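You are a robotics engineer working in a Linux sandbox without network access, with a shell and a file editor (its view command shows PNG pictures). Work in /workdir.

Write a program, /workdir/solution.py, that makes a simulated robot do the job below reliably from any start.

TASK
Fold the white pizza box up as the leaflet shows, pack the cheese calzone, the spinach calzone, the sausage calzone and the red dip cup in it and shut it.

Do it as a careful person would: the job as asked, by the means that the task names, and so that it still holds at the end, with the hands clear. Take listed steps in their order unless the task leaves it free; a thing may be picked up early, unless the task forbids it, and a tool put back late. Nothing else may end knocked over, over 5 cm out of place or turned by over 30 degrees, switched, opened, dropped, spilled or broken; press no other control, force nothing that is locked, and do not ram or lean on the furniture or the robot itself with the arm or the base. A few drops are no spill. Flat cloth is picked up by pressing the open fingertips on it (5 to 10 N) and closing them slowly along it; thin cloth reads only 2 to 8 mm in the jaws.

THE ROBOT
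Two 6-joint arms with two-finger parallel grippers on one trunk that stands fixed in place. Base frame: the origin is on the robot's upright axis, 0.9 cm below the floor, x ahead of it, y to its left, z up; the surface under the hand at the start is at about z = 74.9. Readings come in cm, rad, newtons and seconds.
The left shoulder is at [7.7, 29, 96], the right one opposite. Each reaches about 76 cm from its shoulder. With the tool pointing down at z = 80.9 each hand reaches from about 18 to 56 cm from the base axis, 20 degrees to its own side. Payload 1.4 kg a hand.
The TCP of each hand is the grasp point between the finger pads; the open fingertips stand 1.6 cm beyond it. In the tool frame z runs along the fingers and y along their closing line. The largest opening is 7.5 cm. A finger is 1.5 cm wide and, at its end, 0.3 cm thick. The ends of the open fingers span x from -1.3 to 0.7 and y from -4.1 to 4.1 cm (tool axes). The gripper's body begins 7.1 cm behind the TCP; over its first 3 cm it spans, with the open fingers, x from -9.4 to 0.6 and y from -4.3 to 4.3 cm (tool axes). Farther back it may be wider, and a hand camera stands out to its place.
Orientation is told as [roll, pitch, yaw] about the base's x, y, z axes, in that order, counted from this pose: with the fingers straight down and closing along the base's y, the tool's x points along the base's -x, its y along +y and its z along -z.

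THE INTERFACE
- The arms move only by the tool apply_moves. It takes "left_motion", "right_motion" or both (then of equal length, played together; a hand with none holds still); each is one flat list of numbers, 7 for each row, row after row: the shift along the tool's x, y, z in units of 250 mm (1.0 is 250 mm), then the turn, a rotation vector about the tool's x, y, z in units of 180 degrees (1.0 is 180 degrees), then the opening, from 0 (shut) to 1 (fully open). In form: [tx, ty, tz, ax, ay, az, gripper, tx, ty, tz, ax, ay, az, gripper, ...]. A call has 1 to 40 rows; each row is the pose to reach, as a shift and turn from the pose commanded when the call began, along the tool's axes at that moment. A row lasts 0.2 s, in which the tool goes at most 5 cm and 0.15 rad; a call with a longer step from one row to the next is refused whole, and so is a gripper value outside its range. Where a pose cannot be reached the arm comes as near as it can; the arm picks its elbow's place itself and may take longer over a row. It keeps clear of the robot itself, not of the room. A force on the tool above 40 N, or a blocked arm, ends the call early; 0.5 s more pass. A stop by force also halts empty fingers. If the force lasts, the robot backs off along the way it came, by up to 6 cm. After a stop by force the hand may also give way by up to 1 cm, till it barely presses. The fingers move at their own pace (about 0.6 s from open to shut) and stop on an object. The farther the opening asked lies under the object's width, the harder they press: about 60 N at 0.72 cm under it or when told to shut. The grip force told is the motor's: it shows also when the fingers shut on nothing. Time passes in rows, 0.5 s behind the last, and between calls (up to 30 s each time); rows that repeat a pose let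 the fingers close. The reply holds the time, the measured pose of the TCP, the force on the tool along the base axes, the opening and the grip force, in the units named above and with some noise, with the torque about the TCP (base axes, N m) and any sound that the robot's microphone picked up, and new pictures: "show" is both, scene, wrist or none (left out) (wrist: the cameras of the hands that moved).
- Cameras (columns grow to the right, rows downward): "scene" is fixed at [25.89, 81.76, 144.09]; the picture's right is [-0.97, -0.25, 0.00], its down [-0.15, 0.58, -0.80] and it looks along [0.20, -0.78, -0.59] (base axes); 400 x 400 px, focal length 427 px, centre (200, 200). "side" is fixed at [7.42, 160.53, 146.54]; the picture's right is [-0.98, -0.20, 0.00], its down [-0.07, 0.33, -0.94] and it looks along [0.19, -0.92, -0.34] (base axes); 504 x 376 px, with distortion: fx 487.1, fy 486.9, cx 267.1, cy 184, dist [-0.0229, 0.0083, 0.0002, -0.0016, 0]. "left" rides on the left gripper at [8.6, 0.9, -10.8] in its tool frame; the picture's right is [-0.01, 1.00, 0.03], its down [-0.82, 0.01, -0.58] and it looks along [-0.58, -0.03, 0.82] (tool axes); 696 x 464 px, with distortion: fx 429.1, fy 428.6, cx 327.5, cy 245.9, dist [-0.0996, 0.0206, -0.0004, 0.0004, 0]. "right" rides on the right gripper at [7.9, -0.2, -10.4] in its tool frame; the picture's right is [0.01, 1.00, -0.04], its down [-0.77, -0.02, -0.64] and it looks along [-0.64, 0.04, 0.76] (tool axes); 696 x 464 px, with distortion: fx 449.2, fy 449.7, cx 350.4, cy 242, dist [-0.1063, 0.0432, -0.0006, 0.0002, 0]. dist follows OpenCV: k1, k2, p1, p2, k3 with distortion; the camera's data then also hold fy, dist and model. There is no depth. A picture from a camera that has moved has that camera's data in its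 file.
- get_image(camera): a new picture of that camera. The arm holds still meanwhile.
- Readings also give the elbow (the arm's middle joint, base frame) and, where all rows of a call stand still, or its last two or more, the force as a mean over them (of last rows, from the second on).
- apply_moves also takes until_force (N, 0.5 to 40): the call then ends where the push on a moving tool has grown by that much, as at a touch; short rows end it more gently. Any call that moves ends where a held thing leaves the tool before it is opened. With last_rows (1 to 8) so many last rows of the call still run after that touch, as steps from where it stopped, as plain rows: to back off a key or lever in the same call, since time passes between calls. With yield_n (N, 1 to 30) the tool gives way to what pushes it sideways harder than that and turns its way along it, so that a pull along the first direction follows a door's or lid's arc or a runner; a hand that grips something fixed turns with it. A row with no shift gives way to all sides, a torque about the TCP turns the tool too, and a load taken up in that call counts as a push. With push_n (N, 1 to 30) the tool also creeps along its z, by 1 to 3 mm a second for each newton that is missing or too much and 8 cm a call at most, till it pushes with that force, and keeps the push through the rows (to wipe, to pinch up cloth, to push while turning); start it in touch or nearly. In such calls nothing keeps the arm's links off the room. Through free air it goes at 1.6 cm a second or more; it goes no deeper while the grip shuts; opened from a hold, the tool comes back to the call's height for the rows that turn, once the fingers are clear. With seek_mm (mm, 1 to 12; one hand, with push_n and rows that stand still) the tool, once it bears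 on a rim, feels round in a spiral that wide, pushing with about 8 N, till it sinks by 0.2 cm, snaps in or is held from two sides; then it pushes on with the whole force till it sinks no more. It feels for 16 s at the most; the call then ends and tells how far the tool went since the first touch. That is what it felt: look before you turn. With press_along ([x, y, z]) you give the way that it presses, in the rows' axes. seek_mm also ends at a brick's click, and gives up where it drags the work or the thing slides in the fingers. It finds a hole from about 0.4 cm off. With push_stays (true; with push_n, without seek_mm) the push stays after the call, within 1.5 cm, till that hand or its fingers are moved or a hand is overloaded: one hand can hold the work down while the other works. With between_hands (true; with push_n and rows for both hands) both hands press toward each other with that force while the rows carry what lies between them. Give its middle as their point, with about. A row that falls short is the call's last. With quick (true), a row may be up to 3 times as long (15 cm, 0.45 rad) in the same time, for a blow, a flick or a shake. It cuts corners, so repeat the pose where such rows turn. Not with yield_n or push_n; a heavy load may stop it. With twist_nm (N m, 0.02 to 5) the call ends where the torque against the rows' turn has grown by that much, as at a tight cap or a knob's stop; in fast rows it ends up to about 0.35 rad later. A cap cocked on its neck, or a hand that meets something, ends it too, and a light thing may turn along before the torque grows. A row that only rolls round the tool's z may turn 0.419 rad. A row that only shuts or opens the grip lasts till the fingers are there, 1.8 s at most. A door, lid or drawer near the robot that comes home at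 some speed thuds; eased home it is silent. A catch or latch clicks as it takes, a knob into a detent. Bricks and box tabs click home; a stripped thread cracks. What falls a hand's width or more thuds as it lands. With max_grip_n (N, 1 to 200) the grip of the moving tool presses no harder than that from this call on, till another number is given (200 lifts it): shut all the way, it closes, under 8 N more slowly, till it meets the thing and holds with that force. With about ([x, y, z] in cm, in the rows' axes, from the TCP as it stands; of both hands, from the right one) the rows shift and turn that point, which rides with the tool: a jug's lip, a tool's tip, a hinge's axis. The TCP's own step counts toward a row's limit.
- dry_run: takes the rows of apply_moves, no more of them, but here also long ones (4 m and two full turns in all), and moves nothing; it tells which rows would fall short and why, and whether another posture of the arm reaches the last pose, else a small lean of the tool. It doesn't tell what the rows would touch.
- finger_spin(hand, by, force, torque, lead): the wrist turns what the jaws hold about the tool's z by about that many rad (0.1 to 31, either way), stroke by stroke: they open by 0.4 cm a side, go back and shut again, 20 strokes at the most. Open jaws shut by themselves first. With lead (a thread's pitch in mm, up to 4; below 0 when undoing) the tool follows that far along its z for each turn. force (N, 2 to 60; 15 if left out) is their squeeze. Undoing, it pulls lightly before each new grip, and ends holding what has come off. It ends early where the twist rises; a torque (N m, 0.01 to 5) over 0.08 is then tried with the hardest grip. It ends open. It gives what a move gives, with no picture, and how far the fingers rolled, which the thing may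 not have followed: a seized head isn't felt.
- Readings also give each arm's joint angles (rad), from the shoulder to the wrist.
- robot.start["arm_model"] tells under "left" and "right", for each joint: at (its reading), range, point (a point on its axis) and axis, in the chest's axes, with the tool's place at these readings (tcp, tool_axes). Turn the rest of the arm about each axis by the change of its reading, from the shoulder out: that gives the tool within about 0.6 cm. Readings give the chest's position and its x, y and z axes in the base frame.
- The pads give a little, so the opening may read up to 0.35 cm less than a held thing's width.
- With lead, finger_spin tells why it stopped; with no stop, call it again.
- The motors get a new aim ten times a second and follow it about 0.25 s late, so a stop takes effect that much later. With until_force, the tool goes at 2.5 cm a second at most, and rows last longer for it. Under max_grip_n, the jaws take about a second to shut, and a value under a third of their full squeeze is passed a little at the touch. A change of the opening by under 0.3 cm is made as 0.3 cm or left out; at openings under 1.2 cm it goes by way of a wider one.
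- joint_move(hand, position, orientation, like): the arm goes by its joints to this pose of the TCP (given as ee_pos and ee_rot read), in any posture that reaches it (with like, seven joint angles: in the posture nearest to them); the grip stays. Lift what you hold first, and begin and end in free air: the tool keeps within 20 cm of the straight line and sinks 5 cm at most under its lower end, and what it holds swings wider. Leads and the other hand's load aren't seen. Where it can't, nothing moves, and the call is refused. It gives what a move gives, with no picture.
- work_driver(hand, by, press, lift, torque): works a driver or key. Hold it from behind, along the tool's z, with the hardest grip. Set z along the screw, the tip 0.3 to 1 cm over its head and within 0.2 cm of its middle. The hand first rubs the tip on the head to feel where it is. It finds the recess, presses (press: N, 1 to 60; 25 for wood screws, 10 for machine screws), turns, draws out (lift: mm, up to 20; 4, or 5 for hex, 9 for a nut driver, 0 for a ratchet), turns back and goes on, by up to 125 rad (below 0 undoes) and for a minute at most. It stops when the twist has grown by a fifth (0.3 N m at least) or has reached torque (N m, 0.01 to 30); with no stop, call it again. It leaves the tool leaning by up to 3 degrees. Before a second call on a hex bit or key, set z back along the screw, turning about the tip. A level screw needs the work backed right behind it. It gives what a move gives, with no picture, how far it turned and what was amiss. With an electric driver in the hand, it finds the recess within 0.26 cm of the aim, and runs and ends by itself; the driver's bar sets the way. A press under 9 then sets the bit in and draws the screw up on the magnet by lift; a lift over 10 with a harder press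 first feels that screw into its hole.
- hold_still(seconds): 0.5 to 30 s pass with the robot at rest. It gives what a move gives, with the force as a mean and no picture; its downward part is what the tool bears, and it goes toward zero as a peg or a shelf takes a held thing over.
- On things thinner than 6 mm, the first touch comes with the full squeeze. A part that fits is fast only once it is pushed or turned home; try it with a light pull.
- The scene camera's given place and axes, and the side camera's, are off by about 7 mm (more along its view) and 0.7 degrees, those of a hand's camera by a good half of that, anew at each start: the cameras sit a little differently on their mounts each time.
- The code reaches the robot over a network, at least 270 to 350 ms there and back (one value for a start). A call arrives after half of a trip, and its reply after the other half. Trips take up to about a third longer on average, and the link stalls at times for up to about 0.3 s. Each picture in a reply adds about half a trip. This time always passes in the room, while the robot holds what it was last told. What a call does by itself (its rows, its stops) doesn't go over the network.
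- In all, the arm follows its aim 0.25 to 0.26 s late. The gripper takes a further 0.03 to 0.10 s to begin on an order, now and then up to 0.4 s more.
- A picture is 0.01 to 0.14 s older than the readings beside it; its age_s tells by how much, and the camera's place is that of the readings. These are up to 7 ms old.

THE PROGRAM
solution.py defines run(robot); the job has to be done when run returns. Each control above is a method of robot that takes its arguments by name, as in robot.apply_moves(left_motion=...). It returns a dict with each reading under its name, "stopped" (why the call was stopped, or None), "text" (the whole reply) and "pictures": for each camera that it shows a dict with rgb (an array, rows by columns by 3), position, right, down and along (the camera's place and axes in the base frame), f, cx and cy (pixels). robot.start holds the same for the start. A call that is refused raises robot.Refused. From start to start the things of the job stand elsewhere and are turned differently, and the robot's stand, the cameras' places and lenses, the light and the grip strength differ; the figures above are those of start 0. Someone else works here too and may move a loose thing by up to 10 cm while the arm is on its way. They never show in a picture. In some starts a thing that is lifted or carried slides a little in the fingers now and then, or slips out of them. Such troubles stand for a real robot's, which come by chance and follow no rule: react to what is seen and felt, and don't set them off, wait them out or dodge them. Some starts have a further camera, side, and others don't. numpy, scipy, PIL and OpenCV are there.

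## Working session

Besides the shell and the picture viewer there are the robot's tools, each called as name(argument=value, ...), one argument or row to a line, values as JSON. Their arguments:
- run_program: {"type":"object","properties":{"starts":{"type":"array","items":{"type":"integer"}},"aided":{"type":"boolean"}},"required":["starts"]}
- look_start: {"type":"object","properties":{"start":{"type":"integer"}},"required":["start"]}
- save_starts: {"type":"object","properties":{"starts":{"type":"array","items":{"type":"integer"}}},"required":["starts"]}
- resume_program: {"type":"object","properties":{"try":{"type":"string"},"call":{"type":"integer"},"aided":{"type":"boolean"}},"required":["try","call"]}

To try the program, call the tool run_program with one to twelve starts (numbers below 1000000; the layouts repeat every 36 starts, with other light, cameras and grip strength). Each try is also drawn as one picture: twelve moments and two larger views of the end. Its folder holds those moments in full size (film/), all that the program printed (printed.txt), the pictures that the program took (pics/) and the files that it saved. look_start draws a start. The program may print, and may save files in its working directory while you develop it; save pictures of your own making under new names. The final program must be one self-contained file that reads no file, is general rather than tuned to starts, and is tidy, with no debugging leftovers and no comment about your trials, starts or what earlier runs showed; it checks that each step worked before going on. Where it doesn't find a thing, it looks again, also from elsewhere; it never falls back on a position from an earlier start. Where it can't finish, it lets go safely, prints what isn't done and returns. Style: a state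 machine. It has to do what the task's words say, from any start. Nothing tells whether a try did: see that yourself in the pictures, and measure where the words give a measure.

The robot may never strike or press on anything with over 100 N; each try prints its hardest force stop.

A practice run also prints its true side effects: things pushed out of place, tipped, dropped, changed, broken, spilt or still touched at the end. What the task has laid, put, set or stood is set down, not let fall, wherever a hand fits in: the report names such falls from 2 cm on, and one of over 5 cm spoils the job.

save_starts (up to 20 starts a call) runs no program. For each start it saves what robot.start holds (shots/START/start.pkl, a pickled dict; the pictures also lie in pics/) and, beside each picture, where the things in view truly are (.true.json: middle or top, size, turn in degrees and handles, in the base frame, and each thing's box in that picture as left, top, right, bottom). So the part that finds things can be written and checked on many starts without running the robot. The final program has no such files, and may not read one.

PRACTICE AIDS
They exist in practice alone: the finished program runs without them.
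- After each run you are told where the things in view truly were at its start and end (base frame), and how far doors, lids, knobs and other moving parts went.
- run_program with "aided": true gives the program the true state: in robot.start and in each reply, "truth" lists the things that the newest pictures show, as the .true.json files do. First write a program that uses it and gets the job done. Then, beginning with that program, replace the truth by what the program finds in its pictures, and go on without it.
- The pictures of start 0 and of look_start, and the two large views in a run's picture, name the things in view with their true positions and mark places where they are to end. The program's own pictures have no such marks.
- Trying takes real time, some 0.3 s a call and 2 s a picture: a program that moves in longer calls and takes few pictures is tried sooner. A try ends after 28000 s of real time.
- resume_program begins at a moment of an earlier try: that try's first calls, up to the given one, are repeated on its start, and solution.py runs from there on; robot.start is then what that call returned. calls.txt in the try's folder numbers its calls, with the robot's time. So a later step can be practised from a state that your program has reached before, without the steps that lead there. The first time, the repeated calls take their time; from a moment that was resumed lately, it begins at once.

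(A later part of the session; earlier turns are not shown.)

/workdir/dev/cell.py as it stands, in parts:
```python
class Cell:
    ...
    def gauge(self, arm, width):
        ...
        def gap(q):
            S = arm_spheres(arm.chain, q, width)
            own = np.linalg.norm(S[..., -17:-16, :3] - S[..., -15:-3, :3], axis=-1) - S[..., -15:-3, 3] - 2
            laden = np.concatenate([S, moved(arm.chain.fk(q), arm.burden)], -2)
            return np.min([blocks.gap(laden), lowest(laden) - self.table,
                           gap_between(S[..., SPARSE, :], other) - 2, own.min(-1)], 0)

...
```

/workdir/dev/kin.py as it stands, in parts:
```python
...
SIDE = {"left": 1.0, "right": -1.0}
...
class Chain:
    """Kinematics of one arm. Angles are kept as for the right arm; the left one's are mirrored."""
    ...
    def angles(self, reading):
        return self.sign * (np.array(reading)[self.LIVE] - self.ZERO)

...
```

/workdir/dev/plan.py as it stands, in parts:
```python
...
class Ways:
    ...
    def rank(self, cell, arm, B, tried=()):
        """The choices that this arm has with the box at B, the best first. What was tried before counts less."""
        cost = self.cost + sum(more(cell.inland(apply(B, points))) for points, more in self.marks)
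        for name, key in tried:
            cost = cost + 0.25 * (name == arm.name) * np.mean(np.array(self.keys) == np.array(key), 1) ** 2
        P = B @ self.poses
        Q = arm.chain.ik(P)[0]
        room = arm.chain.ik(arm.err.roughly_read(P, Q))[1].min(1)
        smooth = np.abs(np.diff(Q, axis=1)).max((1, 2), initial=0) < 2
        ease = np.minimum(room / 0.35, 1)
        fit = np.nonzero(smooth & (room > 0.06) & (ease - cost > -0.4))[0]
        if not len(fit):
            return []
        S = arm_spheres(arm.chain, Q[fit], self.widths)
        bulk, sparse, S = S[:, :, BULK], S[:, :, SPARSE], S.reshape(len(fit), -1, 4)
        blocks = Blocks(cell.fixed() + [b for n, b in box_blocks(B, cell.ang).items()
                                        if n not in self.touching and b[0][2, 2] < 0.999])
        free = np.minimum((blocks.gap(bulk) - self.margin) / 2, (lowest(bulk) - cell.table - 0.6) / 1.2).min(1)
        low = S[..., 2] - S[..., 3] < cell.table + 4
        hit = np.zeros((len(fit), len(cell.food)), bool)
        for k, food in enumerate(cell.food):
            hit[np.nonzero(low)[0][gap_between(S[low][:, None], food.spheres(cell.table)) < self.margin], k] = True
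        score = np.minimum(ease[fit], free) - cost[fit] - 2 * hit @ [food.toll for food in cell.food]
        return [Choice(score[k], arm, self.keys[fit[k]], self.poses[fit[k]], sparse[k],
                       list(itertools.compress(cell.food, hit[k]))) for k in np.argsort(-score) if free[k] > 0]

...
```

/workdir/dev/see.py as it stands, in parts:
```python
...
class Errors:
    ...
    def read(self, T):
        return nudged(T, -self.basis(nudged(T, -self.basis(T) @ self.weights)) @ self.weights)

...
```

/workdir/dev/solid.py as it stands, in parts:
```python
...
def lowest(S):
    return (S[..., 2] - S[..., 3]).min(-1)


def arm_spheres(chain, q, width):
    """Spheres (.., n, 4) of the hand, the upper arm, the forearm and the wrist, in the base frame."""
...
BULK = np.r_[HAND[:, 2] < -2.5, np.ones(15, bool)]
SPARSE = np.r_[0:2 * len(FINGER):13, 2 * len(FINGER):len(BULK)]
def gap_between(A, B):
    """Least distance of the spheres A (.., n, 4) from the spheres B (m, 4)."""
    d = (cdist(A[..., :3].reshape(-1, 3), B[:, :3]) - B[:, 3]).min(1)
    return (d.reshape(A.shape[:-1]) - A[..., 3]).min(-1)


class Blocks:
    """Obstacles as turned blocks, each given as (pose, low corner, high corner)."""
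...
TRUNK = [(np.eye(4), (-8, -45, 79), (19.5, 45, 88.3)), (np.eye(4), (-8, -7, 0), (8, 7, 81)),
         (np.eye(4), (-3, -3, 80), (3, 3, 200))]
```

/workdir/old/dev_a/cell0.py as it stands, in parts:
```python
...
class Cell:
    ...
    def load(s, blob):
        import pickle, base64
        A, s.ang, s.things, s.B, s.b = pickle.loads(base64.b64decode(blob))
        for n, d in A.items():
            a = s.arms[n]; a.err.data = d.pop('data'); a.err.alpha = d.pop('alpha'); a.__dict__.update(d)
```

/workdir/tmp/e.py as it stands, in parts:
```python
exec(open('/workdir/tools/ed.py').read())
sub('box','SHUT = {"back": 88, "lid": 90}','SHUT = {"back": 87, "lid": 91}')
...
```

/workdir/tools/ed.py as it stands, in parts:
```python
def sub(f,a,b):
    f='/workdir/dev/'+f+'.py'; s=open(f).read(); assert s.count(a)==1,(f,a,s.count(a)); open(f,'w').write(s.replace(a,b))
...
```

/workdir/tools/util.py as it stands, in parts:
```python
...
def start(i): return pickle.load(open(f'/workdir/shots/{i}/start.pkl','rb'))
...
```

```bash
cd /workdir && ./ln 089_start371 . 260; ./ln 089_start370 'FAULT' 400; cat dev/solid.py
```

```text
== 089_start371
[20] SURVEY [34.5 24.9 74.3] 181 ([35.1, 24.9, 74.3], -179.0) inland 13.5 ca[48. 53.] ca[30. 57.] ca[ 57. -21.] cu[ 34. -22.] [0.2 0.3 0. ] [ 0.7 -0.5 -1.1]
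[35] 20 Pinch s- l(0,1,0,46)  v1.00 ^13 s-=13(13) be-=0(0) | 33.0 25.2 182 e0.7,-0.3,1
[64] 35 Sweep s- l(-20,-1,3,-10) r(6,4,42,90,270) v0.53 m0.5 sw76/6 sw143/7 ^137 s-=78(89) be-=-1(0) | 33.0 25.3 183 e0.8,-0.1,0
[64] FAULT SIDES left arm: the arm would meet the robot's body
[75] RECOVER [33.1 25.2 74.4] 183 ([33.8, 25.2, 74.3], -177.0) inland 12.2 ca[48. 53.] ca[30. 57.] ca[ 57. -21.] cu[ 34. -22.]
[83] 75 Move s- l(0,1,0,1)  v0.82 ^87 s-=78(77) be-=-1(0) | 43.0 24.5 178 e0.6,-0.1,0
[96] 83 Pinch s+ l(0,1,0,36)  v0.85 ^13 s+=13(15) be+=0(0) | 42.9 24.5 178 e0.7,-0.1,0
[96] FAULT SIDES left arm: the arm would meet the robot's body
[107] RECOVER [43.  24.4 74.5] 177 ([43.6, 24.4, 74.3], 178.0) inland 21.9 ca[48. 53.] ca[30. 57.] ca[ 57. -21.] cu[ 34. -22.]
[137] 107 Sweep s+ l(10,1,0,-10) r(0,8,42,90,225) v0.48 m0.2 sw79/6 sw143/9 ^143 s+=84(89) be+=-7(0) | 43.0 24.7 177 e0.8,0.1,1
[137] FAULT SIDES left arm: the arm would meet the robot's body
[148] RECOVER [43.1 24.7 74.5] 177 ([43.8, 24.8, 74.3], 178.0) inland 22.1 ca[48. 53.] ca[30. 57.] ca[ 57. -21.] cu[ 34. -22.]
[148] END SIDES faults 3 cpu 28
== 089_start370
[88] FAULT SIDES left arm: the arm would meet the robot's body
def _finger():
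    """Spheres (x, y outward from the pad, z, radius) that fill one finger."""
    S = []
    for z, back, thick in ((1.3, -0.4, 0.3), (0.8, -0.8, 0.34), (0.1, -1.3, 0.45), (-0.8, -2.2, 0.65), (-1.9, -3.3, 0.9),
                           (-3.2, -4.9, 1.3), (-4.6, -7.5, 1.7), (-6.0, -9.4, 2.2)):
        r = thick / 2
        S += [(x, r, z, r) for x in np.linspace(0.7 - r, back + r, int((0.7 - back) / (1.4 * thick)) + 2)]
    return np.array(S)


FINGER = _finger()
PALM = np.array([(-4.4, 0, z, 3.0) for z in (-11.0, -13.5, -16.0, -18.5)]
                + [(x, y, -8.1, 1.2) for x in (-8.3, -5.7, -3.1, -0.5) for y in (-3.3, -1.1, 1.1, 3.3)]
                + [(x, 0, -12.3, 0.7) for x in (0.0, 2.0, 4.0, 6.0)] + [(8.8, 0, -11.6, 2.0), (-8.3, 0, -10, 1.5)])
HAND = np.vstack([FINGER, FINGER * (1, -1, 1, 1), PALM])
SPREAD = np.outer(np.repeat([0.5, -0.5, 0], [len(FINGER), len(FINGER), len(PALM)]), (0, 1, 0, 0))


def hand_spheres(width):
    """Spheres of the whole hand in the tool frame, the fingers first."""
    return HAND + np.multiply.outer(width, SPREAD)


def finger_spheres(width):
    return hand_spheres(width)[:2 * len(FINGER)]


def moved(T, S):
    """The spheres (.., n, 4) as poses (.., 4, 4) carry them."""
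    centres = S[..., :3] @ np.swapaxes(T[..., :3, :3], -1, -2) + T[..., None, :3, 3]
    return np.concatenate([centres, S[..., 3:] + 0 * centres[..., :1]], -1)


def lowest(S):
    return (S[..., 2] - S[..., 3]).min(-1)


def arm_spheres(chain, q, width):
    """Spheres (.., n, 4) of the hand, the upper arm, the forearm and the wrist, in the base frame."""
    P, A, T = chain.joints(q)
    shoulder, elbow, pitch, wrist = (P[..., k:k + 1, :] for k in range(1, 5))
    across, up = A[..., 1:2, :], -A[..., 4:5, :]
    knee = elbow + 0.057 * (pitch - elbow) - 0.231 * np.cross(across, pitch - elbow)
    t = np.linspace(0, 1, 7)[:, None]
    centres = np.concatenate([shoulder + t[1:] * (elbow - shoulder), knee + t * (pitch - knee),
                              wrist + 6.5 * up, pitch + 3.0 * up + 0.3 * (wrist - pitch)], -2)
    radii = np.r_[[4.5] * 5, 7.0, 5.5, [3.6] * 5, 4.0, 4.0, 3.3][:, None] + 0 * centres[..., :1]
    return np.concatenate([moved(T, hand_spheres(width)), np.concatenate([centres, radii], -1)], -2)


# Among an arm's spheres: all but the fingertips, and a thinned set that still marks its whole outline.
BULK = np.r_[HAND[:, 2] < -2.5, np.ones(15, bool)]
SPARSE = np.r_[0:2 * len(FINGER):13, 2 * len(FINGER):len(BULK)]


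def gap_between(A, B):
    """Least distance of the spheres A (.., n, 4) from the spheres B (m, 4)."""
    d = (cdist(A[..., :3].reshape(-1, 3), B[:, :3]) - B[:, 3]).min(1)
    return (d.reshape(A.shape[:-1]) - A[..., 3]).min(-1)


class Blocks:
    """Obstacles as turned blocks, each given as (pose, low corner, high corner)."""

    def __init__(self, blocks):
        self.R = np.array([T[:3, :3] for T, _, _ in blocks])
        self.middle = np.array([apply(T, np.add(a, b) / 2) for T, a, b in blocks])
        self.half = np.array([np.subtract(b, a) / 2 for _, a, b in blocks])

    def gap(self, S):
        """Least distance of the spheres (.., n, 4) from the blocks."""
        P, least = S[..., :3].reshape(-1, 3), np.inf
        for R, middle, half in zip(self.R, self.middle, self.half):
            d = np.abs((P - middle) @ R) - half
            out = np.maximum(d, 0)
            deep = np.minimum(np.maximum(np.maximum(d[:, 0], d[:, 1]), d[:, 2]), 0)
            least = np.minimum(least, np.sqrt(np.einsum("ij,ij->i", out, out)) + deep)
        return (least.reshape(S.shape[:-1]) - S[..., 3]).min(-1)


TRUNK = [(np.eye(4), (-8, -45, 79), (19.5, 45, 88.3)), (np.eye(4), (-8, -7, 0), (8, 7, 81)),
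         (np.eye(4), (-3, -3, 80), (3, 3, 200))]
```

```bash
cd /workdir; cat tools/lg.py | head -40; cat tools/pk.py; cat dev/dev.py
```

```text
"""python3 tools/lg.py RUN a b [panel or thing ...]: hand in the (believed at step start) box frame, true box shift"""
import pickle,glob,sys,numpy as np,zlib
for m in 'head kin cam box solid see'.split(): exec(open(f'/workdir/dev/{m}.py').read())
TRUE=eval(open('/workdir/dev/dev.py').read().split('TRUE = ')[1].split('}')[0]+'}')
d=sorted(glob.glob(f'/workdir/runs/{sys.argv[1]}*'))[0]; L=pickle.load(open(d+'/log.pkl','rb')); tru={}; b=None
ch={h:Chain(h,pickle.load(open('/workdir/shots/18/start.pkl','rb'))['arm_model'][h]) for h in SIDE}; er={h:Errors(ch[h]) for h in SIDE}; st=None
f=lambda v,n=1:','.join(f'{x:.{n}f}' for x in v)
for e in L:
    o=e['out']
    for t in o.get('truth',[]):
        n=t['name'].replace('white pizza box ','')
        if n=='white pizza box': b=level(*t['centre'][:2],t['yaw'],t['centre'][2]); tilt=t['tilt']
        else: tru[TRUE.get(n,n.split()[0])]=t
    if st and int(sys.argv[2])<=e['n']<=int(sys.argv[3]):
        A,E,K=pickle.loads(zlib.decompress(st))[:3]
        for h in [k[:-7] for k in e['kw'] if 'motion' in k]:
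            er[h].weights=E[h]; T=inv(K['B'])@er[h].true(pose_of(o[h+'_ee_pos'],o[h+'_ee_rot']))@A[h]['offset']; M=inv(b0)@b
            print(e['n'],h[0],'<'.join(e['tag'].split('<')[:2])[:18],f(apply(T,TIP)),'F',f(K['B'][:3,:3].T@o[h+'_contact_force'],0),f"w{o[h+'_grip_width']} g{o[h+'_gripper_force']:.0f}",'box',f(M[:2,3]),f'{yaw_of(M)/DEG:.0f}',f't{tilt}'*(tilt>0),
                  *['-' if n not in tru else f"{tru[n]['now']:.0f}" if 'now' in tru[n] else f(apply(inv(b),tru[n]['centre']))+f"/{tru[n]['yaw']:.0f}/{tru[n]['tilt']}" for n in sys.argv[4:]],(o['stopped'] or '')[:70])
    if 'state' in e: st=e['state']; b0=b
"""python3 tools/pk.py RUN a b : raw hand z, width, force, rows"""
import pickle,glob,sys,numpy as np
d=sorted(glob.glob(f'/workdir/runs/{sys.argv[1]}*'))[0]; L=pickle.load(open(d+'/log.pkl','rb'))
f=lambda v,n=1:','.join(f'{x:.{n}f}' for x in v)
for e in L:
    o=e['out']
    if int(sys.argv[2])<=e['n']<=int(sys.argv[3]):
        for h in [k[:-7] for k in e['kw'] if 'motion' in k]:
            print(e['n'],h[0],'<'.join(e['tag'].split('<')[:2])[:16],len(e['kw'][h+'_motion'])//7,f(o[h+'_ee_pos'],2),f(np.degrees(o[h+'_ee_rot']),0),'F',f(o[h+'_contact_force'],0),f"w{o[h+'_grip_width']} g{o[h+'_gripper_force']:.1f}",e['kw'].get('max_grip_n',''),(o['stopped'] or '')[11:55],o.get('heard') or '')
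# ---- development only ----
import pickle as _pk, time as _time, sys as _sys, base64 as _b64, zlib as _zl
TRUE = {'right side': 'side+', 'left side': 'side-', 'front wall': 'front', 'wall top': 'rim', 'inner wall': 'inner', 'back wall': 'back', 'lid': 'lid', 'lid flap': 'flap',
        'right lid wing': 'wing+', 'left lid wing': 'wing-', 'right front ear': 'front ear+', 'left front ear': 'front ear-', 'right back ear': 'back ear+', 'left back ear': 'back ear-'}
MOCK = False; ECHO = False; STOP = globals().get('STOP'); BLOB = globals().get('BLOB'); MAXFAULT = globals().get('MAXFAULT', 6)
def short(n): return n.replace('front ear', 'fe').replace('back ear', 'be').replace('side', 's').replace('wing', 'w')
def fmt(k): return ','.join(f'{v:g}' for v in k)


class Logged:
    def __init__(s, robot):
        s._r = robot; s.start = robot.start; s.Refused = robot.Refused; s.log = []; s.n = 0; s.lines = []; s.tru = dict.fromkeys(PANELS, 0.0); s.food = {}; s.b = None; s.peak = {}
        s._add('start', {}, robot.start)
    def _add(s, name, kw, o):
        d = {k: v for k, v in o.items() if k not in ('pictures',)}; d['pictures'] = {}
        for c, p in (o.get('pictures') or {}).items():
            if not MOCK: p = dict(p); p['png'] = cv2.imencode('.png', p.pop('rgb')[:, :, ::-1])[1]; d['pictures'][c] = p
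        f = _sys._getframe(2); names = []
        while f and f.f_code.co_name != 'visit': names.append(f.f_code.co_name); f = f.f_back
        s.log.append(dict(n=s.n, call=name, kw=kw, out=d, tag='<'.join(n for n in names if n not in ('call', 'send', 'advance', 'perform', 'g', 'wrapped'))[:60]))
        T = {t['name']: t for t in o.get('truth', [])}
        for k, v in TRUE.items():
            if 'white pizza box ' + k in T: s.tru[v] = T['white pizza box ' + k]['now']; s.peak[v] = max(s.peak.get(v, 0), s.tru[v])
        s.food.update({n: t for n, t in T.items() if 'calzone' in n or 'dip cup' in n}); s.b = T.get('white pizza box', s.b)
        if o.get('heard'): s.say('  heard', o['heard'])
    def say(s, *a):
        s.lines.append(f'[{s.n}] ' + ' '.join(map(str, a)))
        if ECHO: print(s.lines[-1], flush=True)
    def __getattr__(s, name):
        f = getattr(s._r, name)
        def g(**kw):
            o = f(**kw); s.n += 1; s._add(name, kw, o); return o
        return g


def patch(cls, name):
    def deco(g):
        f = getattr(cls, name)
        def wrapped(*a, **k): return g(f, *a, **k)
        setattr(cls, name, wrapped)
    return deco


def who(c): return f'{c.arm.name[0]}({fmt(c.key)})' if c else ''


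@patch(Step, 'perform')
def g(f, s, plan):
    R.peak = {}; R.notes = []; n0 = R.n
    try: f(s, plan)
    finally:
        c = s.cell; names = family('front') + ['side+', 'side-', 'front ear+', 'front ear-'] if isinstance(s, Roll) else family('back') + ['back ear+', 'back ear-'] if s.name == 'lid' else family(s.name)[:2] + [PANELS[s.name][0]] * ('ear' in s.name or s.name == 'inner')
        R.say(f'{n0}', type(s).__name__, short(s.name), who(plan.work), who(plan.help), f'v{plan.score:.2f}', *R.notes, f'^{R.peak.get(s.name, 0):.0f}', *[f'{short(n)}={R.tru[n]:.0f}({c.ang[n]:.0f})' for n in names],
              f'| {c.B[0, 3]:.1f} {c.B[1, 3]:.1f} {yaw_of(c.B) / DEG % 360:.0f}', *([f"e{R.b['centre'][0] - c.B[0, 3]:.1f},{R.b['centre'][1] - c.B[1, 3]:.1f},{wrap(R.b['yaw'] * DEG - yaw_of(c.B)) / DEG:.0f}"] if R.b and not MOCK else []))


@patch(Fold, 'swing')
def g(f, s, *a, **k):
    n = R.n; r = f(s, *a, **k); R.notes.append(f'sw{r:.0f}/{R.n - n}'); return r


@patch(Sweep, 'meet_edge')
def g(f, s, *a):
    C = s.C; r = f(s, *a); R.notes.append(f'm{(inv(C) @ s.C)[0, 3]:.1f}'); return r


@patch(ShutLid, 'follow')
def g(f, s, arm, key, start, end, *a):
    if end in (150, 163) and not MOCK: R.get_image(camera='scene')
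    return f(s, arm, key, start, end, *a)


@patch(Carry, 'pick')
def g(f, s, arm, grasp):
    r = f(s, arm, grasp); R.notes.append(f'w{arm.width} d{(r - grasp)[:3, 3].round(1)}'); return r


@patch(Carry, 'perform')
def g(f, s):
    R.notes = []; n0 = R.n; p = s.food.place
    try: f(s)
    finally:
        T = s.targets[s.choice.key[-1]][1]; t = min(R.food.values(), key=lambda t: np.linalg.norm(s.food.place - t['centre'][:2]), default=None)
        R.say(n0, 'Carry', s.food.kind, p.round(), who(s.choice), f'v{s.score:.2f} to {T[:2, 3].round(1)}{yaw_of(T) / DEG:.0f}', *R.notes, 'seen', apply(inv(s.cell.B), np.r_[s.food.place, 0])[:2].round(1), f'{s.food.doubt:.1f}',
              *(['true', apply(inv(level(*R.b['centre'][:2], R.b['yaw'], R.b['centre'][2])), t['centre']).round(1), t['tilt']] if t and not MOCK else []))


@patch(Rake, 'perform')
def g(f, s):
    n0 = R.n; p = s.food.place; nm = min(R.food, key=lambda n: np.linalg.norm(p - R.food[n]['centre'][:2]), default=None); t0 = R.food.get(nm)
    try: f(s)
    finally:
        t = R.food.get(nm)
        R.say(n0, 'Rake', nm and nm[:3], p.round(), who(s.choice), f'v{s.choice.score:.2f}', *(['true', np.round(t0['centre'][:2]), t0['yaw'], np.round(t['centre'][:2]), t['yaw']] if t and not MOCK else []))


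@patch(Belief, 'study')
def g(f, s, shot):
    r = f(s, shot)
    if r[1] < 0 and s is J.cell.box: R.say('  disagrees', shot.camera, round(r[0]))
    return r


CASES = []; CHEAT = globals().get('CHEAT')
@patch(Cell, 'inspect')
def g(f, c, shots, names):
    if not MOCK:
        S = [{**{k: v for k, v in s.__dict__.items() if k not in ('rgb', 'grey', 'light', 'warmth')}, 'png': cv2.imencode('.png', s.rgb[:, :, ::-1])[1], 'hidden': cv2.imencode('.png', s.hidden.astype(np.uint8))[1]} for s in shots]
        CASES.append(dict(n=R.n, step=type(J.step).__name__, names=list(names), shots=S, tru=dict(R.tru), b=R.b, box=copy.deepcopy({k: v for k, v in c.box.__dict__.items() if k != 'errors'}),
                          weights={n: e.weights.copy() for n, e in c.box.errors.items()}, food=[dict(x.__dict__) for x in c.food], edges=c.edges, tfood=copy.deepcopy(R.food), leaflet=c.leaflet))
    try: f(c, shots, names)
    finally:
        bad = [n for n, a in c.ang.items() if abs(a - R.tru[n]) > (18 if n in ('rim', 'inner') else 8)] if R.b and not MOCK else []
        if bad: R.say('  MISREAD', *[f'{short(n)}={R.tru[n]:.0f}({c.ang[n]:.0f})' for n in bad])
        if bad and CHEAT: c.box.assume(LATCHED if R.tru['rim'] > 65 and R.tru['front'] > 80 else {n: R.tru[n] for n in family('front')} if c.box.latched else {}); c.box.assume({n: R.tru[n] for n in bad if not (c.box.latched and n in LATCHED)})


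def dumps(j):
    c = j.cell; d = {k: v for k, v in c.__dict__.items() if k not in ('robot', 'arms', 'box', 'fresh', 'food', 'tried')}
    K = {k: v for k, v in c.box.__dict__.items() if k != 'errors'}; K['P'] = np.linalg.cholesky(K['P'] + 1e-9 * np.eye(len(K['P']))).astype(np.float32)
    return _zl.compress(_pk.dumps(({n: {k: v for k, v in a.__dict__.items() if k not in ('cell', 'chain', 'err')} for n, a in c.arms.items()}, {n: e.weights for n, e in c.box.errors.items()}, K, d,
                                   [f.__dict__ for f in c.food], {k: v for k, v in c.tried.items() if isinstance(k, tuple)}, j.state.name, j.stage.name, R.n)))


def loads(j, blob):
    c = j.cell; A, E, K, d, F, tried, state, stage, R.n = _pk.loads(_zl.decompress(blob)); c.__dict__.update(d); L = K['P'].astype(float); K['P'] = L @ L.T; c.box.__dict__.update(K)
    for n in A: c.arms[n].__dict__.update(A[n])
    for n in E: c.box.errors[n].weights = E[n]
    c.food = [Food.__new__(Food) for _ in F]
    for f, v in zip(c.food, F): f.toll = 0.12; f.__dict__.update(v)
    c.tried.update(tried); j.state, j.stage, j.first = State[state], State[stage], []


@patch(Job, 'visit')
def g(f, j, state):
    if not MOCK: R.log[-1]['state'] = dumps(j)
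    if state.name == STOP or j.visits[State.RECOVER] >= MAXFAULT: return State.DONE
    t = _time.process_time(); nxt = f(j, state); c = j.cell
    if nxt is State.RECOVER: R.say('FAULT', state.name, j.trouble[:110])
    elif state in (State.SURVEY, State.RECOVER, State.FIND_FOOD, State.CHECK):
        R.say(state.name, f'{c.B[:3, 3].round(1)} {yaw_of(c.B) / DEG % 360:.0f}', R.b and (R.b['centre'], R.b['yaw']), f'inland {c.edges and c.inland(c.B[:3, 3]).round(1)}', *[f'{x.kind[:2]}{x.place.round()}' for x in c.food],
              *([a.offset[:3, 3].round(1) for a in c.arms.values()] if state is State.SURVEY else [f'{short(n)}={R.tru[n]:.0f}({a:.0f})' for n, a in c.ang.items() if abs(a - R.tru[n]) > 8 or state is State.CHECK and n in ('lid', 'back')] * (not MOCK)))
    if _time.process_time() - t > 25: R.say('  slow', round(_time.process_time() - t))
    return nxt


def run(robot):
    import traceback
    global R, J
    R = Logged(robot); t = _time.process_time(); J = None
    try:
        J = Job(R)
        if BLOB and robot.start['clock'] > 0: loads(J, _b64.b64decode(BLOB[min(BLOB, key=lambda t: abs(t - robot.start['clock']))]))
        globals().get('main', Job.run)(J)
    except Exception:
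        R.say('ERROR', *[l + '\n' for l in traceback.format_exc().split('\n') if l.strip(' ~^')][-9:])
    R.say('END', J and J.stage.name, 'faults', J and J.visits[State.RECOVER], 'cpu', round(_time.process_time() - t))
    if not MOCK: _pk.dump(R.log, open('log.pkl', 'wb')); _pk.dump((robot.start['arm_model'], CASES), open('cases.pkl', 'wb')); open('notes.txt', 'w').write('\n'.join(R.lines) + '\n'); print(R.lines[-1])
```

```bash
cd /workdir && cat dev/kin.py
```

```text
DOWN = np.diag([-1.0, 1.0, -1.0])
SIDE = {"left": 1.0, "right": -1.0}
X, Y, Z = np.eye(3)
TIP = np.array([0.1, 0.0, 1.5])
DEG = np.pi / 180


def unit(v):
    v = np.asarray(v, float)
    return v / np.linalg.norm(v)


def rot(v):
    """Rotation matrix of a rotation vector."""
    x, y, z = v
    a = np.sqrt(x * x + y * y + z * z)
    if a < 1e-12:
        return np.eye(3)
    k = np.array([[0, -z, y], [z, 0, -x], [-y, x, 0]]) / a
    return np.eye(3) + np.sin(a) * k + (1 - np.cos(a)) * (k @ k)


def spin(axis, angles):
    """Rotation matrices about one unit axis."""
    x, y, z = axis
    k = np.array([[0, -z, y], [z, 0, -x], [-y, x, 0]])
    a = np.asarray(angles)[..., None, None]
    return np.eye(3) + np.sin(a) * k + (1 - np.cos(a)) * (k @ k)


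def rotvec(R):
    return Rot.from_matrix(R).as_rotvec()


def rz(a):
    return rot((0, 0, a))


def wrap(a):
    return (a + np.pi) % (2 * np.pi) - np.pi


def frame(R=None, p=(0, 0, 0)):
    T = np.eye(4)
    if R is not None:
        T[:3, :3] = R
    T[:3, 3] = p
    return T


def inv(T):
    return frame(T[:3, :3].T, -T[:3, :3].T @ T[:3, 3])


def apply(T, P):
    return np.asarray(P, float) @ T[:3, :3].T + T[:3, 3]


def pose_of(pos, rpy):
    return frame(Rot.from_euler("xyz", rpy).as_matrix() @ DOWN, pos)


def rpy_of(T):
    return Rot.from_matrix(T[:3, :3] @ DOWN).as_euler("xyz")


def hinge(point, axis, angle):
    R = rot(np.asarray(axis, float) * angle)
    return frame(R, point - R @ point)


def shift(*p):
    return frame(None, p)


def above(T, height):
    return shift(0, 0, height) @ T


def level(x, y, degrees, z=0.0):
    return frame(rz(degrees * DEG), (x, y, z))


def yaw_of(T):
    return np.arctan2(T[..., 1, 0], T[..., 0, 0])


def between(A, B, t):
    return frame(A[:3, :3] @ rot(t * rotvec(A[:3, :3].T @ B[:3, :3])), A[:3, 3] + t * (B[:3, 3] - A[:3, 3]))


def apart(A, B):
    """Distance and angle between two poses."""
    return np.linalg.norm(A[:3, 3] - B[:3, 3]), np.arccos(np.clip((np.sum(A[:3, :3] * B[:3, :3]) - 1) / 2, -1, 1))


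def cross(a, b):
    return np.array([a[1] * b[2] - a[2] * b[1], a[2] * b[0] - a[0] * b[2], a[0] * b[1] - a[1] * b[0]])


def aim(place, along, camera, point=TIP):
    """Tool pose that has its point at place, its fingers along one direction and its camera toward another."""
    z = unit(along)
    y = unit(cross(z, camera))
    R = np.array([cross(y, z), y, z]).T
    return frame(R, np.asarray(place, float) - R @ point)


class Chain:
    """Kinematics of one arm. Angles are kept as for the right arm; the left one's are mirrored."""

    UPPER, FORE, LINK = 26.4, np.array([24.5, 6.0]), 7.4
    WRIST = np.array([-4.4, 0.0, -16.63])
    FLANGE = np.array([[0.0, 0, 1], [0, 1, 0], [-1, 0, 0]])
    LIVE = [0, 1, 3, 4, 5, 6]
    ZERO = np.array([0, 0, 0, 0, np.pi / 2, 0])

    def __init__(self, name, model):
        s = -SIDE[name]
        self.sign = np.array([s, 1, 1, 1, s, s])
        self.base = np.array([6.0, 30.0 * SIDE[name], 96.0])
        ends = self.sign * (np.array(model["range"])[self.LIVE].T - self.ZERO)
        self.low, self.high = ends.min(0), ends.max(0)

    def angles(self, reading):
        return self.sign * (np.array(reading)[self.LIVE] - self.ZERO)

    def reading(self, q):
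        return np.insert(q * self.sign + self.ZERO, 2, 0.0)

    def joints(self, q):
        """Points on the six axes, the axes, and the tool's pose, for joint angles (.., 6)."""
        q = np.moveaxis(q, -1, 0)
        A = spin(Z, q[0])
        y = A[..., 1]
        shoulder = self.base + 2.0 * A[..., 0]
        elbow = shoulder + self.UPPER * (A @ spin(Y, q[1]))[..., 2]
        B = A @ spin(Y, q[1] + q[2] - np.pi / 2)
        pitch = elbow + B @ (self.FORE[0], 0, self.FORE[1])
        C = B @ spin(Y, q[3])
        wrist = pitch + self.LINK * C[..., 0]
        D = C @ spin(Z, -q[4])
        T = np.zeros(q.shape[1:] + (4, 4))
        T[..., :3, :3] = D @ spin(X, q[5]) @ self.FLANGE
        T[..., :3, 3] = wrist - T[..., :3, :3] @ self.WRIST
        T[..., 3, 3] = 1
        points = np.stack([self.base + 0 * y, shoulder, elbow, pitch, wrist, wrist], -2)
        return points, np.stack([A[..., 2], y, y, y, -C[..., 2], D[..., 0]], -2), T

    def fk(self, q):
        return self.joints(q)[2]

    def jacobian(self, q):
        P, A, T = self.joints(q)
        return np.vstack([np.cross(A, T[:3, 3] - P).T, A.T])

    def ik(self, T):
        """Joint angles for tool poses (.., 4, 4), and how far (rad) they stay inside their ranges."""
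        R = T[..., :3, :3]
        x, y, z = np.moveaxis(T[..., :3, 3] + R @ self.WRIST - self.base, -1, 0)
        q0 = np.arctan2(y, x)
        M = R @ self.FLANGE.T
        c, s = np.cos(q0)[..., None], np.sin(q0)[..., None]
        ahead, aside = c * M[..., 0, :] + s * M[..., 1, :], c * M[..., 1, :] - s * M[..., 0, :]
        phi = np.arctan2(-M[..., 2, 0], ahead[..., 0])
        r = np.hypot(x, y) - 2.0 - self.LINK * np.cos(phi)
        h = z + self.LINK * np.sin(phi)
        fore = np.hypot(*self.FORE)
        c = (r * r + h * h - self.UPPER ** 2 - fore ** 2) / (2 * self.UPPER * fore)
        bend = np.arccos(np.clip(c, -1, 1))
        q1 = np.arctan2(r, h) - np.arctan2(fore * np.sin(bend), self.UPPER + fore * np.cos(bend))
        q2 = bend + np.arctan2(self.FORE[1], self.FORE[0])
        q = np.stack([q0, q1, q2, wrap(phi - q1 - q2 + np.pi / 2), -np.arcsin(np.clip(aside[..., 0], -1, 1)),
                      np.arctan2(-aside[..., 2], aside[..., 1])], -1)
        straight = (self.UPPER + fore - np.hypot(r, h) - 0.15) / 8
        return q, np.minimum(np.minimum(q - self.low, self.high - q).min(-1), straight)
```

```bash
cd /workdir && cat > tmp/body.py <<'E'
import pickle,glob,re,numpy as np
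for d in sorted(glob.glob('/workdir/runs/08[5-9]*')):
    try: L=pickle.load(open(d+'/log.pkl','rb'))
    except Exception: continue
    for e in L:
        o=e['out']; t=o.get('text','')
        m=re.search(r"out of reach.*", t)
        if m and e['call']=='apply_moves':
            h=[k[:-7] for k in e['kw'] if 'motion' in k][0]
            print(d[-12:],e['n'],e['tag'][:30],h,len(e['kw'][h+'_motion'])//7,m[0][:170],'\n     ',o[h+'_ee_pos'],np.round(np.degrees(o[h+'_ee_rot'])),o[h+'_joint angles'] if h+'_joint angles' in o else [k for k in o if 'joint' in k],o[h+'_elbow'])
E
python3 tmp/body.py
```

```text
089_start365 420 through<swing<bend_over<work<f right 3 out of reach, approached as far as the arm can: row 3 (row 3: the arm would meet the other arm; short by 0.4 cm and 0.017 rad) 
      [42.24, -13.98, 79.96] [19. -5.  0.] [0.264, 0.661, 0.0, 1.717, 0.595, 1.272, 0.272] [23.6, -25.3, 116.8]
089_start370 88 go<view<review<sides left 16 out of reach, approached as far as the arm can: row 15 (row 15: the arm would meet the robot's body; short by 0.6 cm and 0.087 rad) 
      [19.88, 23.47, 97.0] [ 19. -22. -49.] [0.785, -0.723, 0.0, 2.363, 1.1, 1.871, -0.063] [-4.89, 40.91, 115.81]
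089_start371 64 go<view<review<sides left 24 out of reach, approached as far as the arm can: row 23 (row 23: the arm would meet the robot's body; short by 0.4 cm and 0.122 rad) 
      [26.22, 27.48, 94.67] [  3. -31.  -9.] [0.171, -0.632, 0.0, 2.436, 0.791, 1.634, 0.016] [-7.4, 32.29, 117.3]
089_start371 96 go<view<review<sides left 26 out of reach, approached as far as the arm can: row 20 (row 20: the arm would meet the robot's body; short by 0.4 cm and 0.105 rad) 
      [19.89, 26.8, 97.9] [ 11. -25. -27.] [0.459, -0.775, 0.0, 2.328, 1.155, 1.766, -0.01] [-8.77, 37.28, 114.9]
089_start371 137 go<view<review<sides left 26 out of reach, approached as far as the arm can: row 24 (row 24: the arm would meet the robot's body; short by 1.2 cm and 0.0 rad) 
      [21.12, 26.68, 98.11] [ -2. -32.  -1.] [0.265, -0.834, 0.0, 2.358, 1.072, 1.674, 0.218] [-10.9, 34.61, 113.69]
089_start372 493 go<view<look_round<find_food right 29 out of reach, approached as far as the arm can: row 27 (row 27: the arm would meet the robot's body; short by 0.3 cm and 0.07 rad) 
      [22.43, -29.82, 101.42] [-33.  22. 117.] [0.815, -1.033, 0.0, 2.447, 1.246, 2.07, -1.47] [-8.21, -45.01, 109.5]
```

```bash
cd /workdir && export OMP_NUM_THREADS=1 && cat > tmp/body2.py <<'E'
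import pickle,glob,re,numpy as np
for m in 'head kin cam box solid see'.split(): exec(open(f'/workdir/dev/{m}.py').read())
ch={h:Chain(h,pickle.load(open('/workdir/shots/18/start.pkl','rb'))['arm_model'][h]) for h in SIDE}
print(ch['right'].low,ch['right'].high)
rows=[]
for d in sorted(glob.glob('/workdir/runs/08[7-9]*')):
    try: L=pickle.load(open(d+'/log.pkl','rb'))
    except Exception: continue
    for e in L:
        o=e['out']; t=o.get('text','')
        if e['call']!='apply_moves': continue
        h=[k[:-7] for k in e['kw'] if 'motion' in k][0]
        q=ch[h].angles(o[h+'_joint angles']); S=arm_spheres(ch[h],q,o[h+'_grip_width'])
        H=S[:-15]; W=S[-2:]
        g=gap_between(H,np.array([[*ch[h].base,0]])); gw=gap_between(W,np.array([[*ch[h].base,0]]))
        own=gap_between(H,S[-15:-9])
        rows.append((g,gw,own,Blocks(TRUNK).gap(H),q[2],'BODY' if "robot's body" in t else '',d[-12:],e['n'],e['tag'][:24]))
rows.sort()
for r in rows[:45]: print(*[f'{x:.2f}' if isinstance(x,float) else x for x in r])
E
python3 tmp/body2.py
```

```text
[-2.58309    -1.53589     0.03491    -1.53589    -1.53588633 -2.05949   ] [3.01942    2.05949    3.05433    1.53589    1.53589367 2.05949   ]
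5.90 22.81 0.93 8.42 2.44  089_start371 67 bear<release<release_bot
5.90 22.81 0.93 8.42 2.44  089_start371 68 jaws<release<release_bot
5.90 22.82 0.93 8.37 2.44 BODY 089_start371 64 go<view<review<sides
6.01 23.16 -0.45 8.45 2.36 BODY 089_start371 137 go<view<review<sides
6.04 23.26 -0.33 8.69 2.36  089_start371 138 bear<release<release_bot
6.04 23.26 -0.33 8.69 2.36  089_start371 139 jaws<release<release_bot
6.38 17.61 0.07 4.16 2.63  089_start379 66 go<view<review<sides
6.41 22.95 -0.68 7.19 2.36  089_start370 91 bear<release<release_bot
6.41 22.95 -0.68 7.19 2.36  089_start370 92 jaws<release<release_bot
6.48 22.95 -0.60 7.19 2.36 BODY 089_start370 88 go<view<review<sides
6.54 23.61 1.16 4.75 2.39  089_start370 34 go<view<review<sides
6.56 23.15 -0.68 8.05 2.33  089_start371 97 bear<release<release_bot
6.56 23.15 -0.68 8.05 2.33  089_start371 98 jaws<release<release_bot
6.72 23.21 -0.65 8.09 2.33 BODY 089_start371 96 go<view<review<sides
7.60 18.92 3.88 9.98 2.45  089_start372 494 bear<release<release_bot
7.60 18.92 3.88 9.98 2.45  089_start372 495 jaws<release<release_bot
7.65 18.98 3.92 9.97 2.45 BODY 089_start372 493 go<view<look_round<find_
7.76 16.39 4.26 5.79 2.62  /088_start16 88 go<view<review<sides
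7.93 18.37 3.72 1.58 2.54  089_start367 396 go<view<review<flaps
8.10 19.52 4.39 11.46 2.46  s/088_start5 21 go<view<look_round<find_
8.29 24.60 0.66 5.98 2.29  /088_start16 89 go<view<review<sides
8.33 19.06 4.90 10.11 2.50  089_start393 238 go<view<look_round<find_
8.35 25.92 2.10 7.90 2.29  089_start370 63 go<view<review<sides
8.66 17.20 5.06 4.09 2.63  089_start367 405 go<view<review<flaps
8.81 23.47 4.33 7.64 2.44  089_start371 35 go<view<review<sides
8.85 23.96 1.90 4.90 2.33  s/088_start5 146 go<view<review<sides
8.94 16.56 4.49 6.75 2.62  /088_start16 132 go<view<review<sides
9.12 17.31 4.47 6.80 2.58  /088_start16 131 go<view<review<sides
9.14 21.05 4.52 8.75 2.36  089_start371 7 go<view<look_round<surve
9.24 18.67 5.06 5.28 2.56  089_start369 216 go<view<review<ears
9.30 20.13 3.04 7.33 2.55  089_start379 96 go<view<review<sides
9.36 18.04 5.51 4.18 2.60  089_start393 74 go<view<review<sides
9.43 18.86 5.18 5.39 2.55  089_start369 244 go<view<review<ears
9.46 18.81 5.26 5.16 2.56  089_start369 110 go<view<review<sides
9.59 21.25 5.11 8.60 2.37  s/088_start8 2 go<view<look_round<surve
9.68 21.61 4.94 9.25 2.34  s/088_start1 2 go<view<look_round<surve
9.86 21.39 5.41 8.24 2.37  /088_start27 2 go<view<look_round<surve
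9.90 18.82 5.88 5.74 2.56  s/088_start6 163 go<view<review<sides
9.92 20.12 5.39 7.30 2.48  s/088_start8 342 go<view<review<ears
10.20 21.57 5.73 7.47 2.37  089_start379 1 go<view<look_round<surve
10.24 22.64 5.38 5.28 2.42  089_start370 193 go<view<review<ears
10.31 24.44 5.28 7.58 2.37  089_start362 369 go<view<review<flaps
10.40 26.60 2.09 7.82 2.21  /088_start10 92 go<view<review<sides
10.40 22.28 5.53 9.73 2.32  s/088_start8 7 go<view<look_round<surve
10.41 19.61 5.85 7.39 2.49  089_start369 235 go<view<review<ears
```

```bash
cd /workdir && cp -r dev old/dev_089 && cat tools/ed.py && python3 - <<'E'
exec(open('/workdir/tools/ed.py').read())
sub('solid','''# Among an arm's spheres: all''','''def own_gap(chain, S):
    """How far the hand, among an arm's spheres, stays from the shoulder, and its camera from the arm."""
    shoulder = np.linalg.norm(S[..., :-15, :3] - chain.base, axis=-1) - S[..., :-15, 3] - 8.3
    camera = np.linalg.norm(S[..., -17:-16, :3] - S[..., -15:-3, :3], axis=-1) - S[..., -15:-3, 3] - 2
    return np.minimum(shoulder.min(-1), camera.min(-1))


# Among an arm's spheres: all''')
sub('cell','''            own = np.linalg.norm(S[..., -17:-16, :3] - S[..., -15:-3, :3], axis=-1) - S[..., -15:-3, 3] - 2
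''','')
sub('cell','own.min(-1)], 0)','own_gap(arm.chain, S)], 0)')
sub('plan','''        bulk, sparse, S = S[:, :, BULK], S[:, :, SPARSE], S.reshape(len(fit), -1, 4)''','''        own, bulk, sparse, S = own_gap(arm.chain, S), S[:, :, BULK], S[:, :, SPARSE], S.reshape(len(fit), -1, 4)''')
sub('plan','''        free = np.minimum((blocks.gap(bulk) - self.margin) / 2, (lowest(bulk) - cell.table - 0.6) / 1.2).min(1)''','''        free = np.min([own, (blocks.gap(bulk) - self.margin) / 2, (lowest(bulk) - cell.table - 0.6) / 1.2], (0, 2))''')
E
grep -n "own" dev/*.py | grep -v down | head
```

```text
def sub(f,a,b):
    f='/workdir/dev/'+f+'.py'; s=open(f).read(); assert s.count(a)==1,(f,a,s.count(a)); open(f,'w').write(s.replace(a,b))
def cut(f,a,b,new):
    f='/workdir/dev/'+f+'.py'; s=open(f).read(); assert s.count(a)==1,(f,a,s.count(a)); i=s.index(a); j=s.index(b,i) if b else len(s); open(f,'w').write(s[:i]+new+s[j:])
dev/arm.py:157:        """Goes on from where it has got to through close poses, each with its own spot and opening."""
dev/cam.py:33:        """Pixels of points given in the camera's own frame; far outside for what is out of view."""
dev/cell.py:50:        """Learns from the pictures that agree with the box as it is known; tells whether none disagreed."""
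dev/cell.py:172:                           gap_between(S[..., SPARSE, :], other) - 2, own_gap(arm.chain, S)], 0)
dev/plan.py:74:        own, bulk, sparse, S = own_gap(arm.chain, S), S[:, :, BULK], S[:, :, SPARSE], S.reshape(len(fit), -1, 4)
dev/plan.py:77:        free = np.min([own, (blocks.gap(bulk) - self.margin) / 2, (lowest(bulk) - cell.table - 0.6) / 1.2], (0, 2))
dev/see.py:18:    """Number of the panel that joins this one at a point of its outline, or its own on a cut edge."""
dev/see.py:63:        # A cut edge that faces the camera shows its flutes as a brown band, this many pixels off the face's edge.
dev/see.py:67:        (own, behind), depth = (v.reshape(2, -1, 3) for v in first_hit(U, eye, shot.rays(probes, C)))
dev/see.py:68:        faced = (own == OWNER[:, None]).all(1)
```

```bash
cd /workdir && export OMP_NUM_THREADS=1; cat tools/tk.py; python3 tools/tk.py 089 2>&1 | cut -c1-260
```

```text
"""python3 tools/tk.py RUN: lid slope / flap angle along ShutLid"""
import pickle,glob,sys,re,numpy as np
for d in sorted(glob.glob(f'/workdir/runs/{sys.argv[1]}*')):
    L=pickle.load(open(d+'/log.pkl','rb'))
    for line in [l for l in open(d+'/notes.txt') if 'ShutLid' in l][:int(sys.argv[2]) if len(sys.argv)>2 else 1]:
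        m=re.match(r'\[(\d+)\] (\d+) ShutLid lid (\S+ \S+)',line); out=[]; on=0; b0=None
        for e in L:
            if not int(m[2])<e['n']<=int(m[1]): continue
            T={t['name'].replace('white pizza box',''):t for t in e['out'].get('truth',[])}; tg=e['tag'].split('<')
            if ' lid' not in T or ' back wall' not in T or 'view' in tg or 'park' in tg: continue
            a=T[' lid']['now']+T[' back wall']['now']; on=on or a>135; b0=b0 if b0 is not None else np.array(T['']['centre'])
            if on and ('follow' in tg or 'tuck' in tg or 'bear' in tg): out.append(f"{'F' if 'follow' in tg else 'B' if 'bear' in tg else 't'}{a:.0f}/{T[' back wall']['now']:.0f}/{T.get(' lid flap',{}).get('now',-1):.0f}"); mv=np.linalg.norm(np.array(T['']['centre'])-b0)
        print(d.split('start')[-1],m[3],' '.join(out),f'mv{mv:.1f}' if out else '')
364 r(30,-1,-4,13) l(-20,1)  
367 r(30,-1,0,11.5) l(-10,1) F150/90/75 t161/90/112 F162/90/111 F180/88/88 F182/90/89 F182/91/89 B182/91/89 F180/88/87 mv0.4
369 r(20,-1,-4,13) l(-10,1)  
370 r(30,-1,0,11.5) l(-10,1) F152/90/76 F182/89/88 F182/90/89 F182/90/89 B182/90/89 F182/89/87 mv1.4
372 r(30,-1,0,11.5) l(-10,1) F146/90/76 t163/90/114 F162/90/114 t163/90/115 F171/89/126 t171/89/126 F173/87/126 t182/88/86 F182/88/86 F182/90/89 F182/90/89 B182/90/89 F182/88/86 mv0.2
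374 r(30,-1,0,11.5) l(-20,1) F151/90/74 F166/90/74 t160/89/113 F160/90/113 t161/90/114 F172/87/122 t172/87/121 F174/87/122 t182/88/86 F182/88/86 F182/90/89 F182/90/89 B182/90/89 F182/88/86 mv0.4
379 r(10,-1,0,11.5) l(-10,1) F147/90/75 t160/90/101 F160/90/101 t161/89/101 t175/87/52 F175/87/51 F176/88/44 F177/88/33 B179/88/2 F172/87/30 mv1.2
388 r(30,-1,0,11.5) l(-20,1) F153/90/74 F168/90/74 t166/86/113 F168/87/113 t169/87/113 F175/87/111 t176/87/108 F178/88/91 t182/88/86 F182/88/86 F182/88/86 F182/90/89 B182/90/89 F182/88/86 mv0.7
393 r(30,-1,0,11.5) l(-10,1) F182/88/86 mv0.4
```

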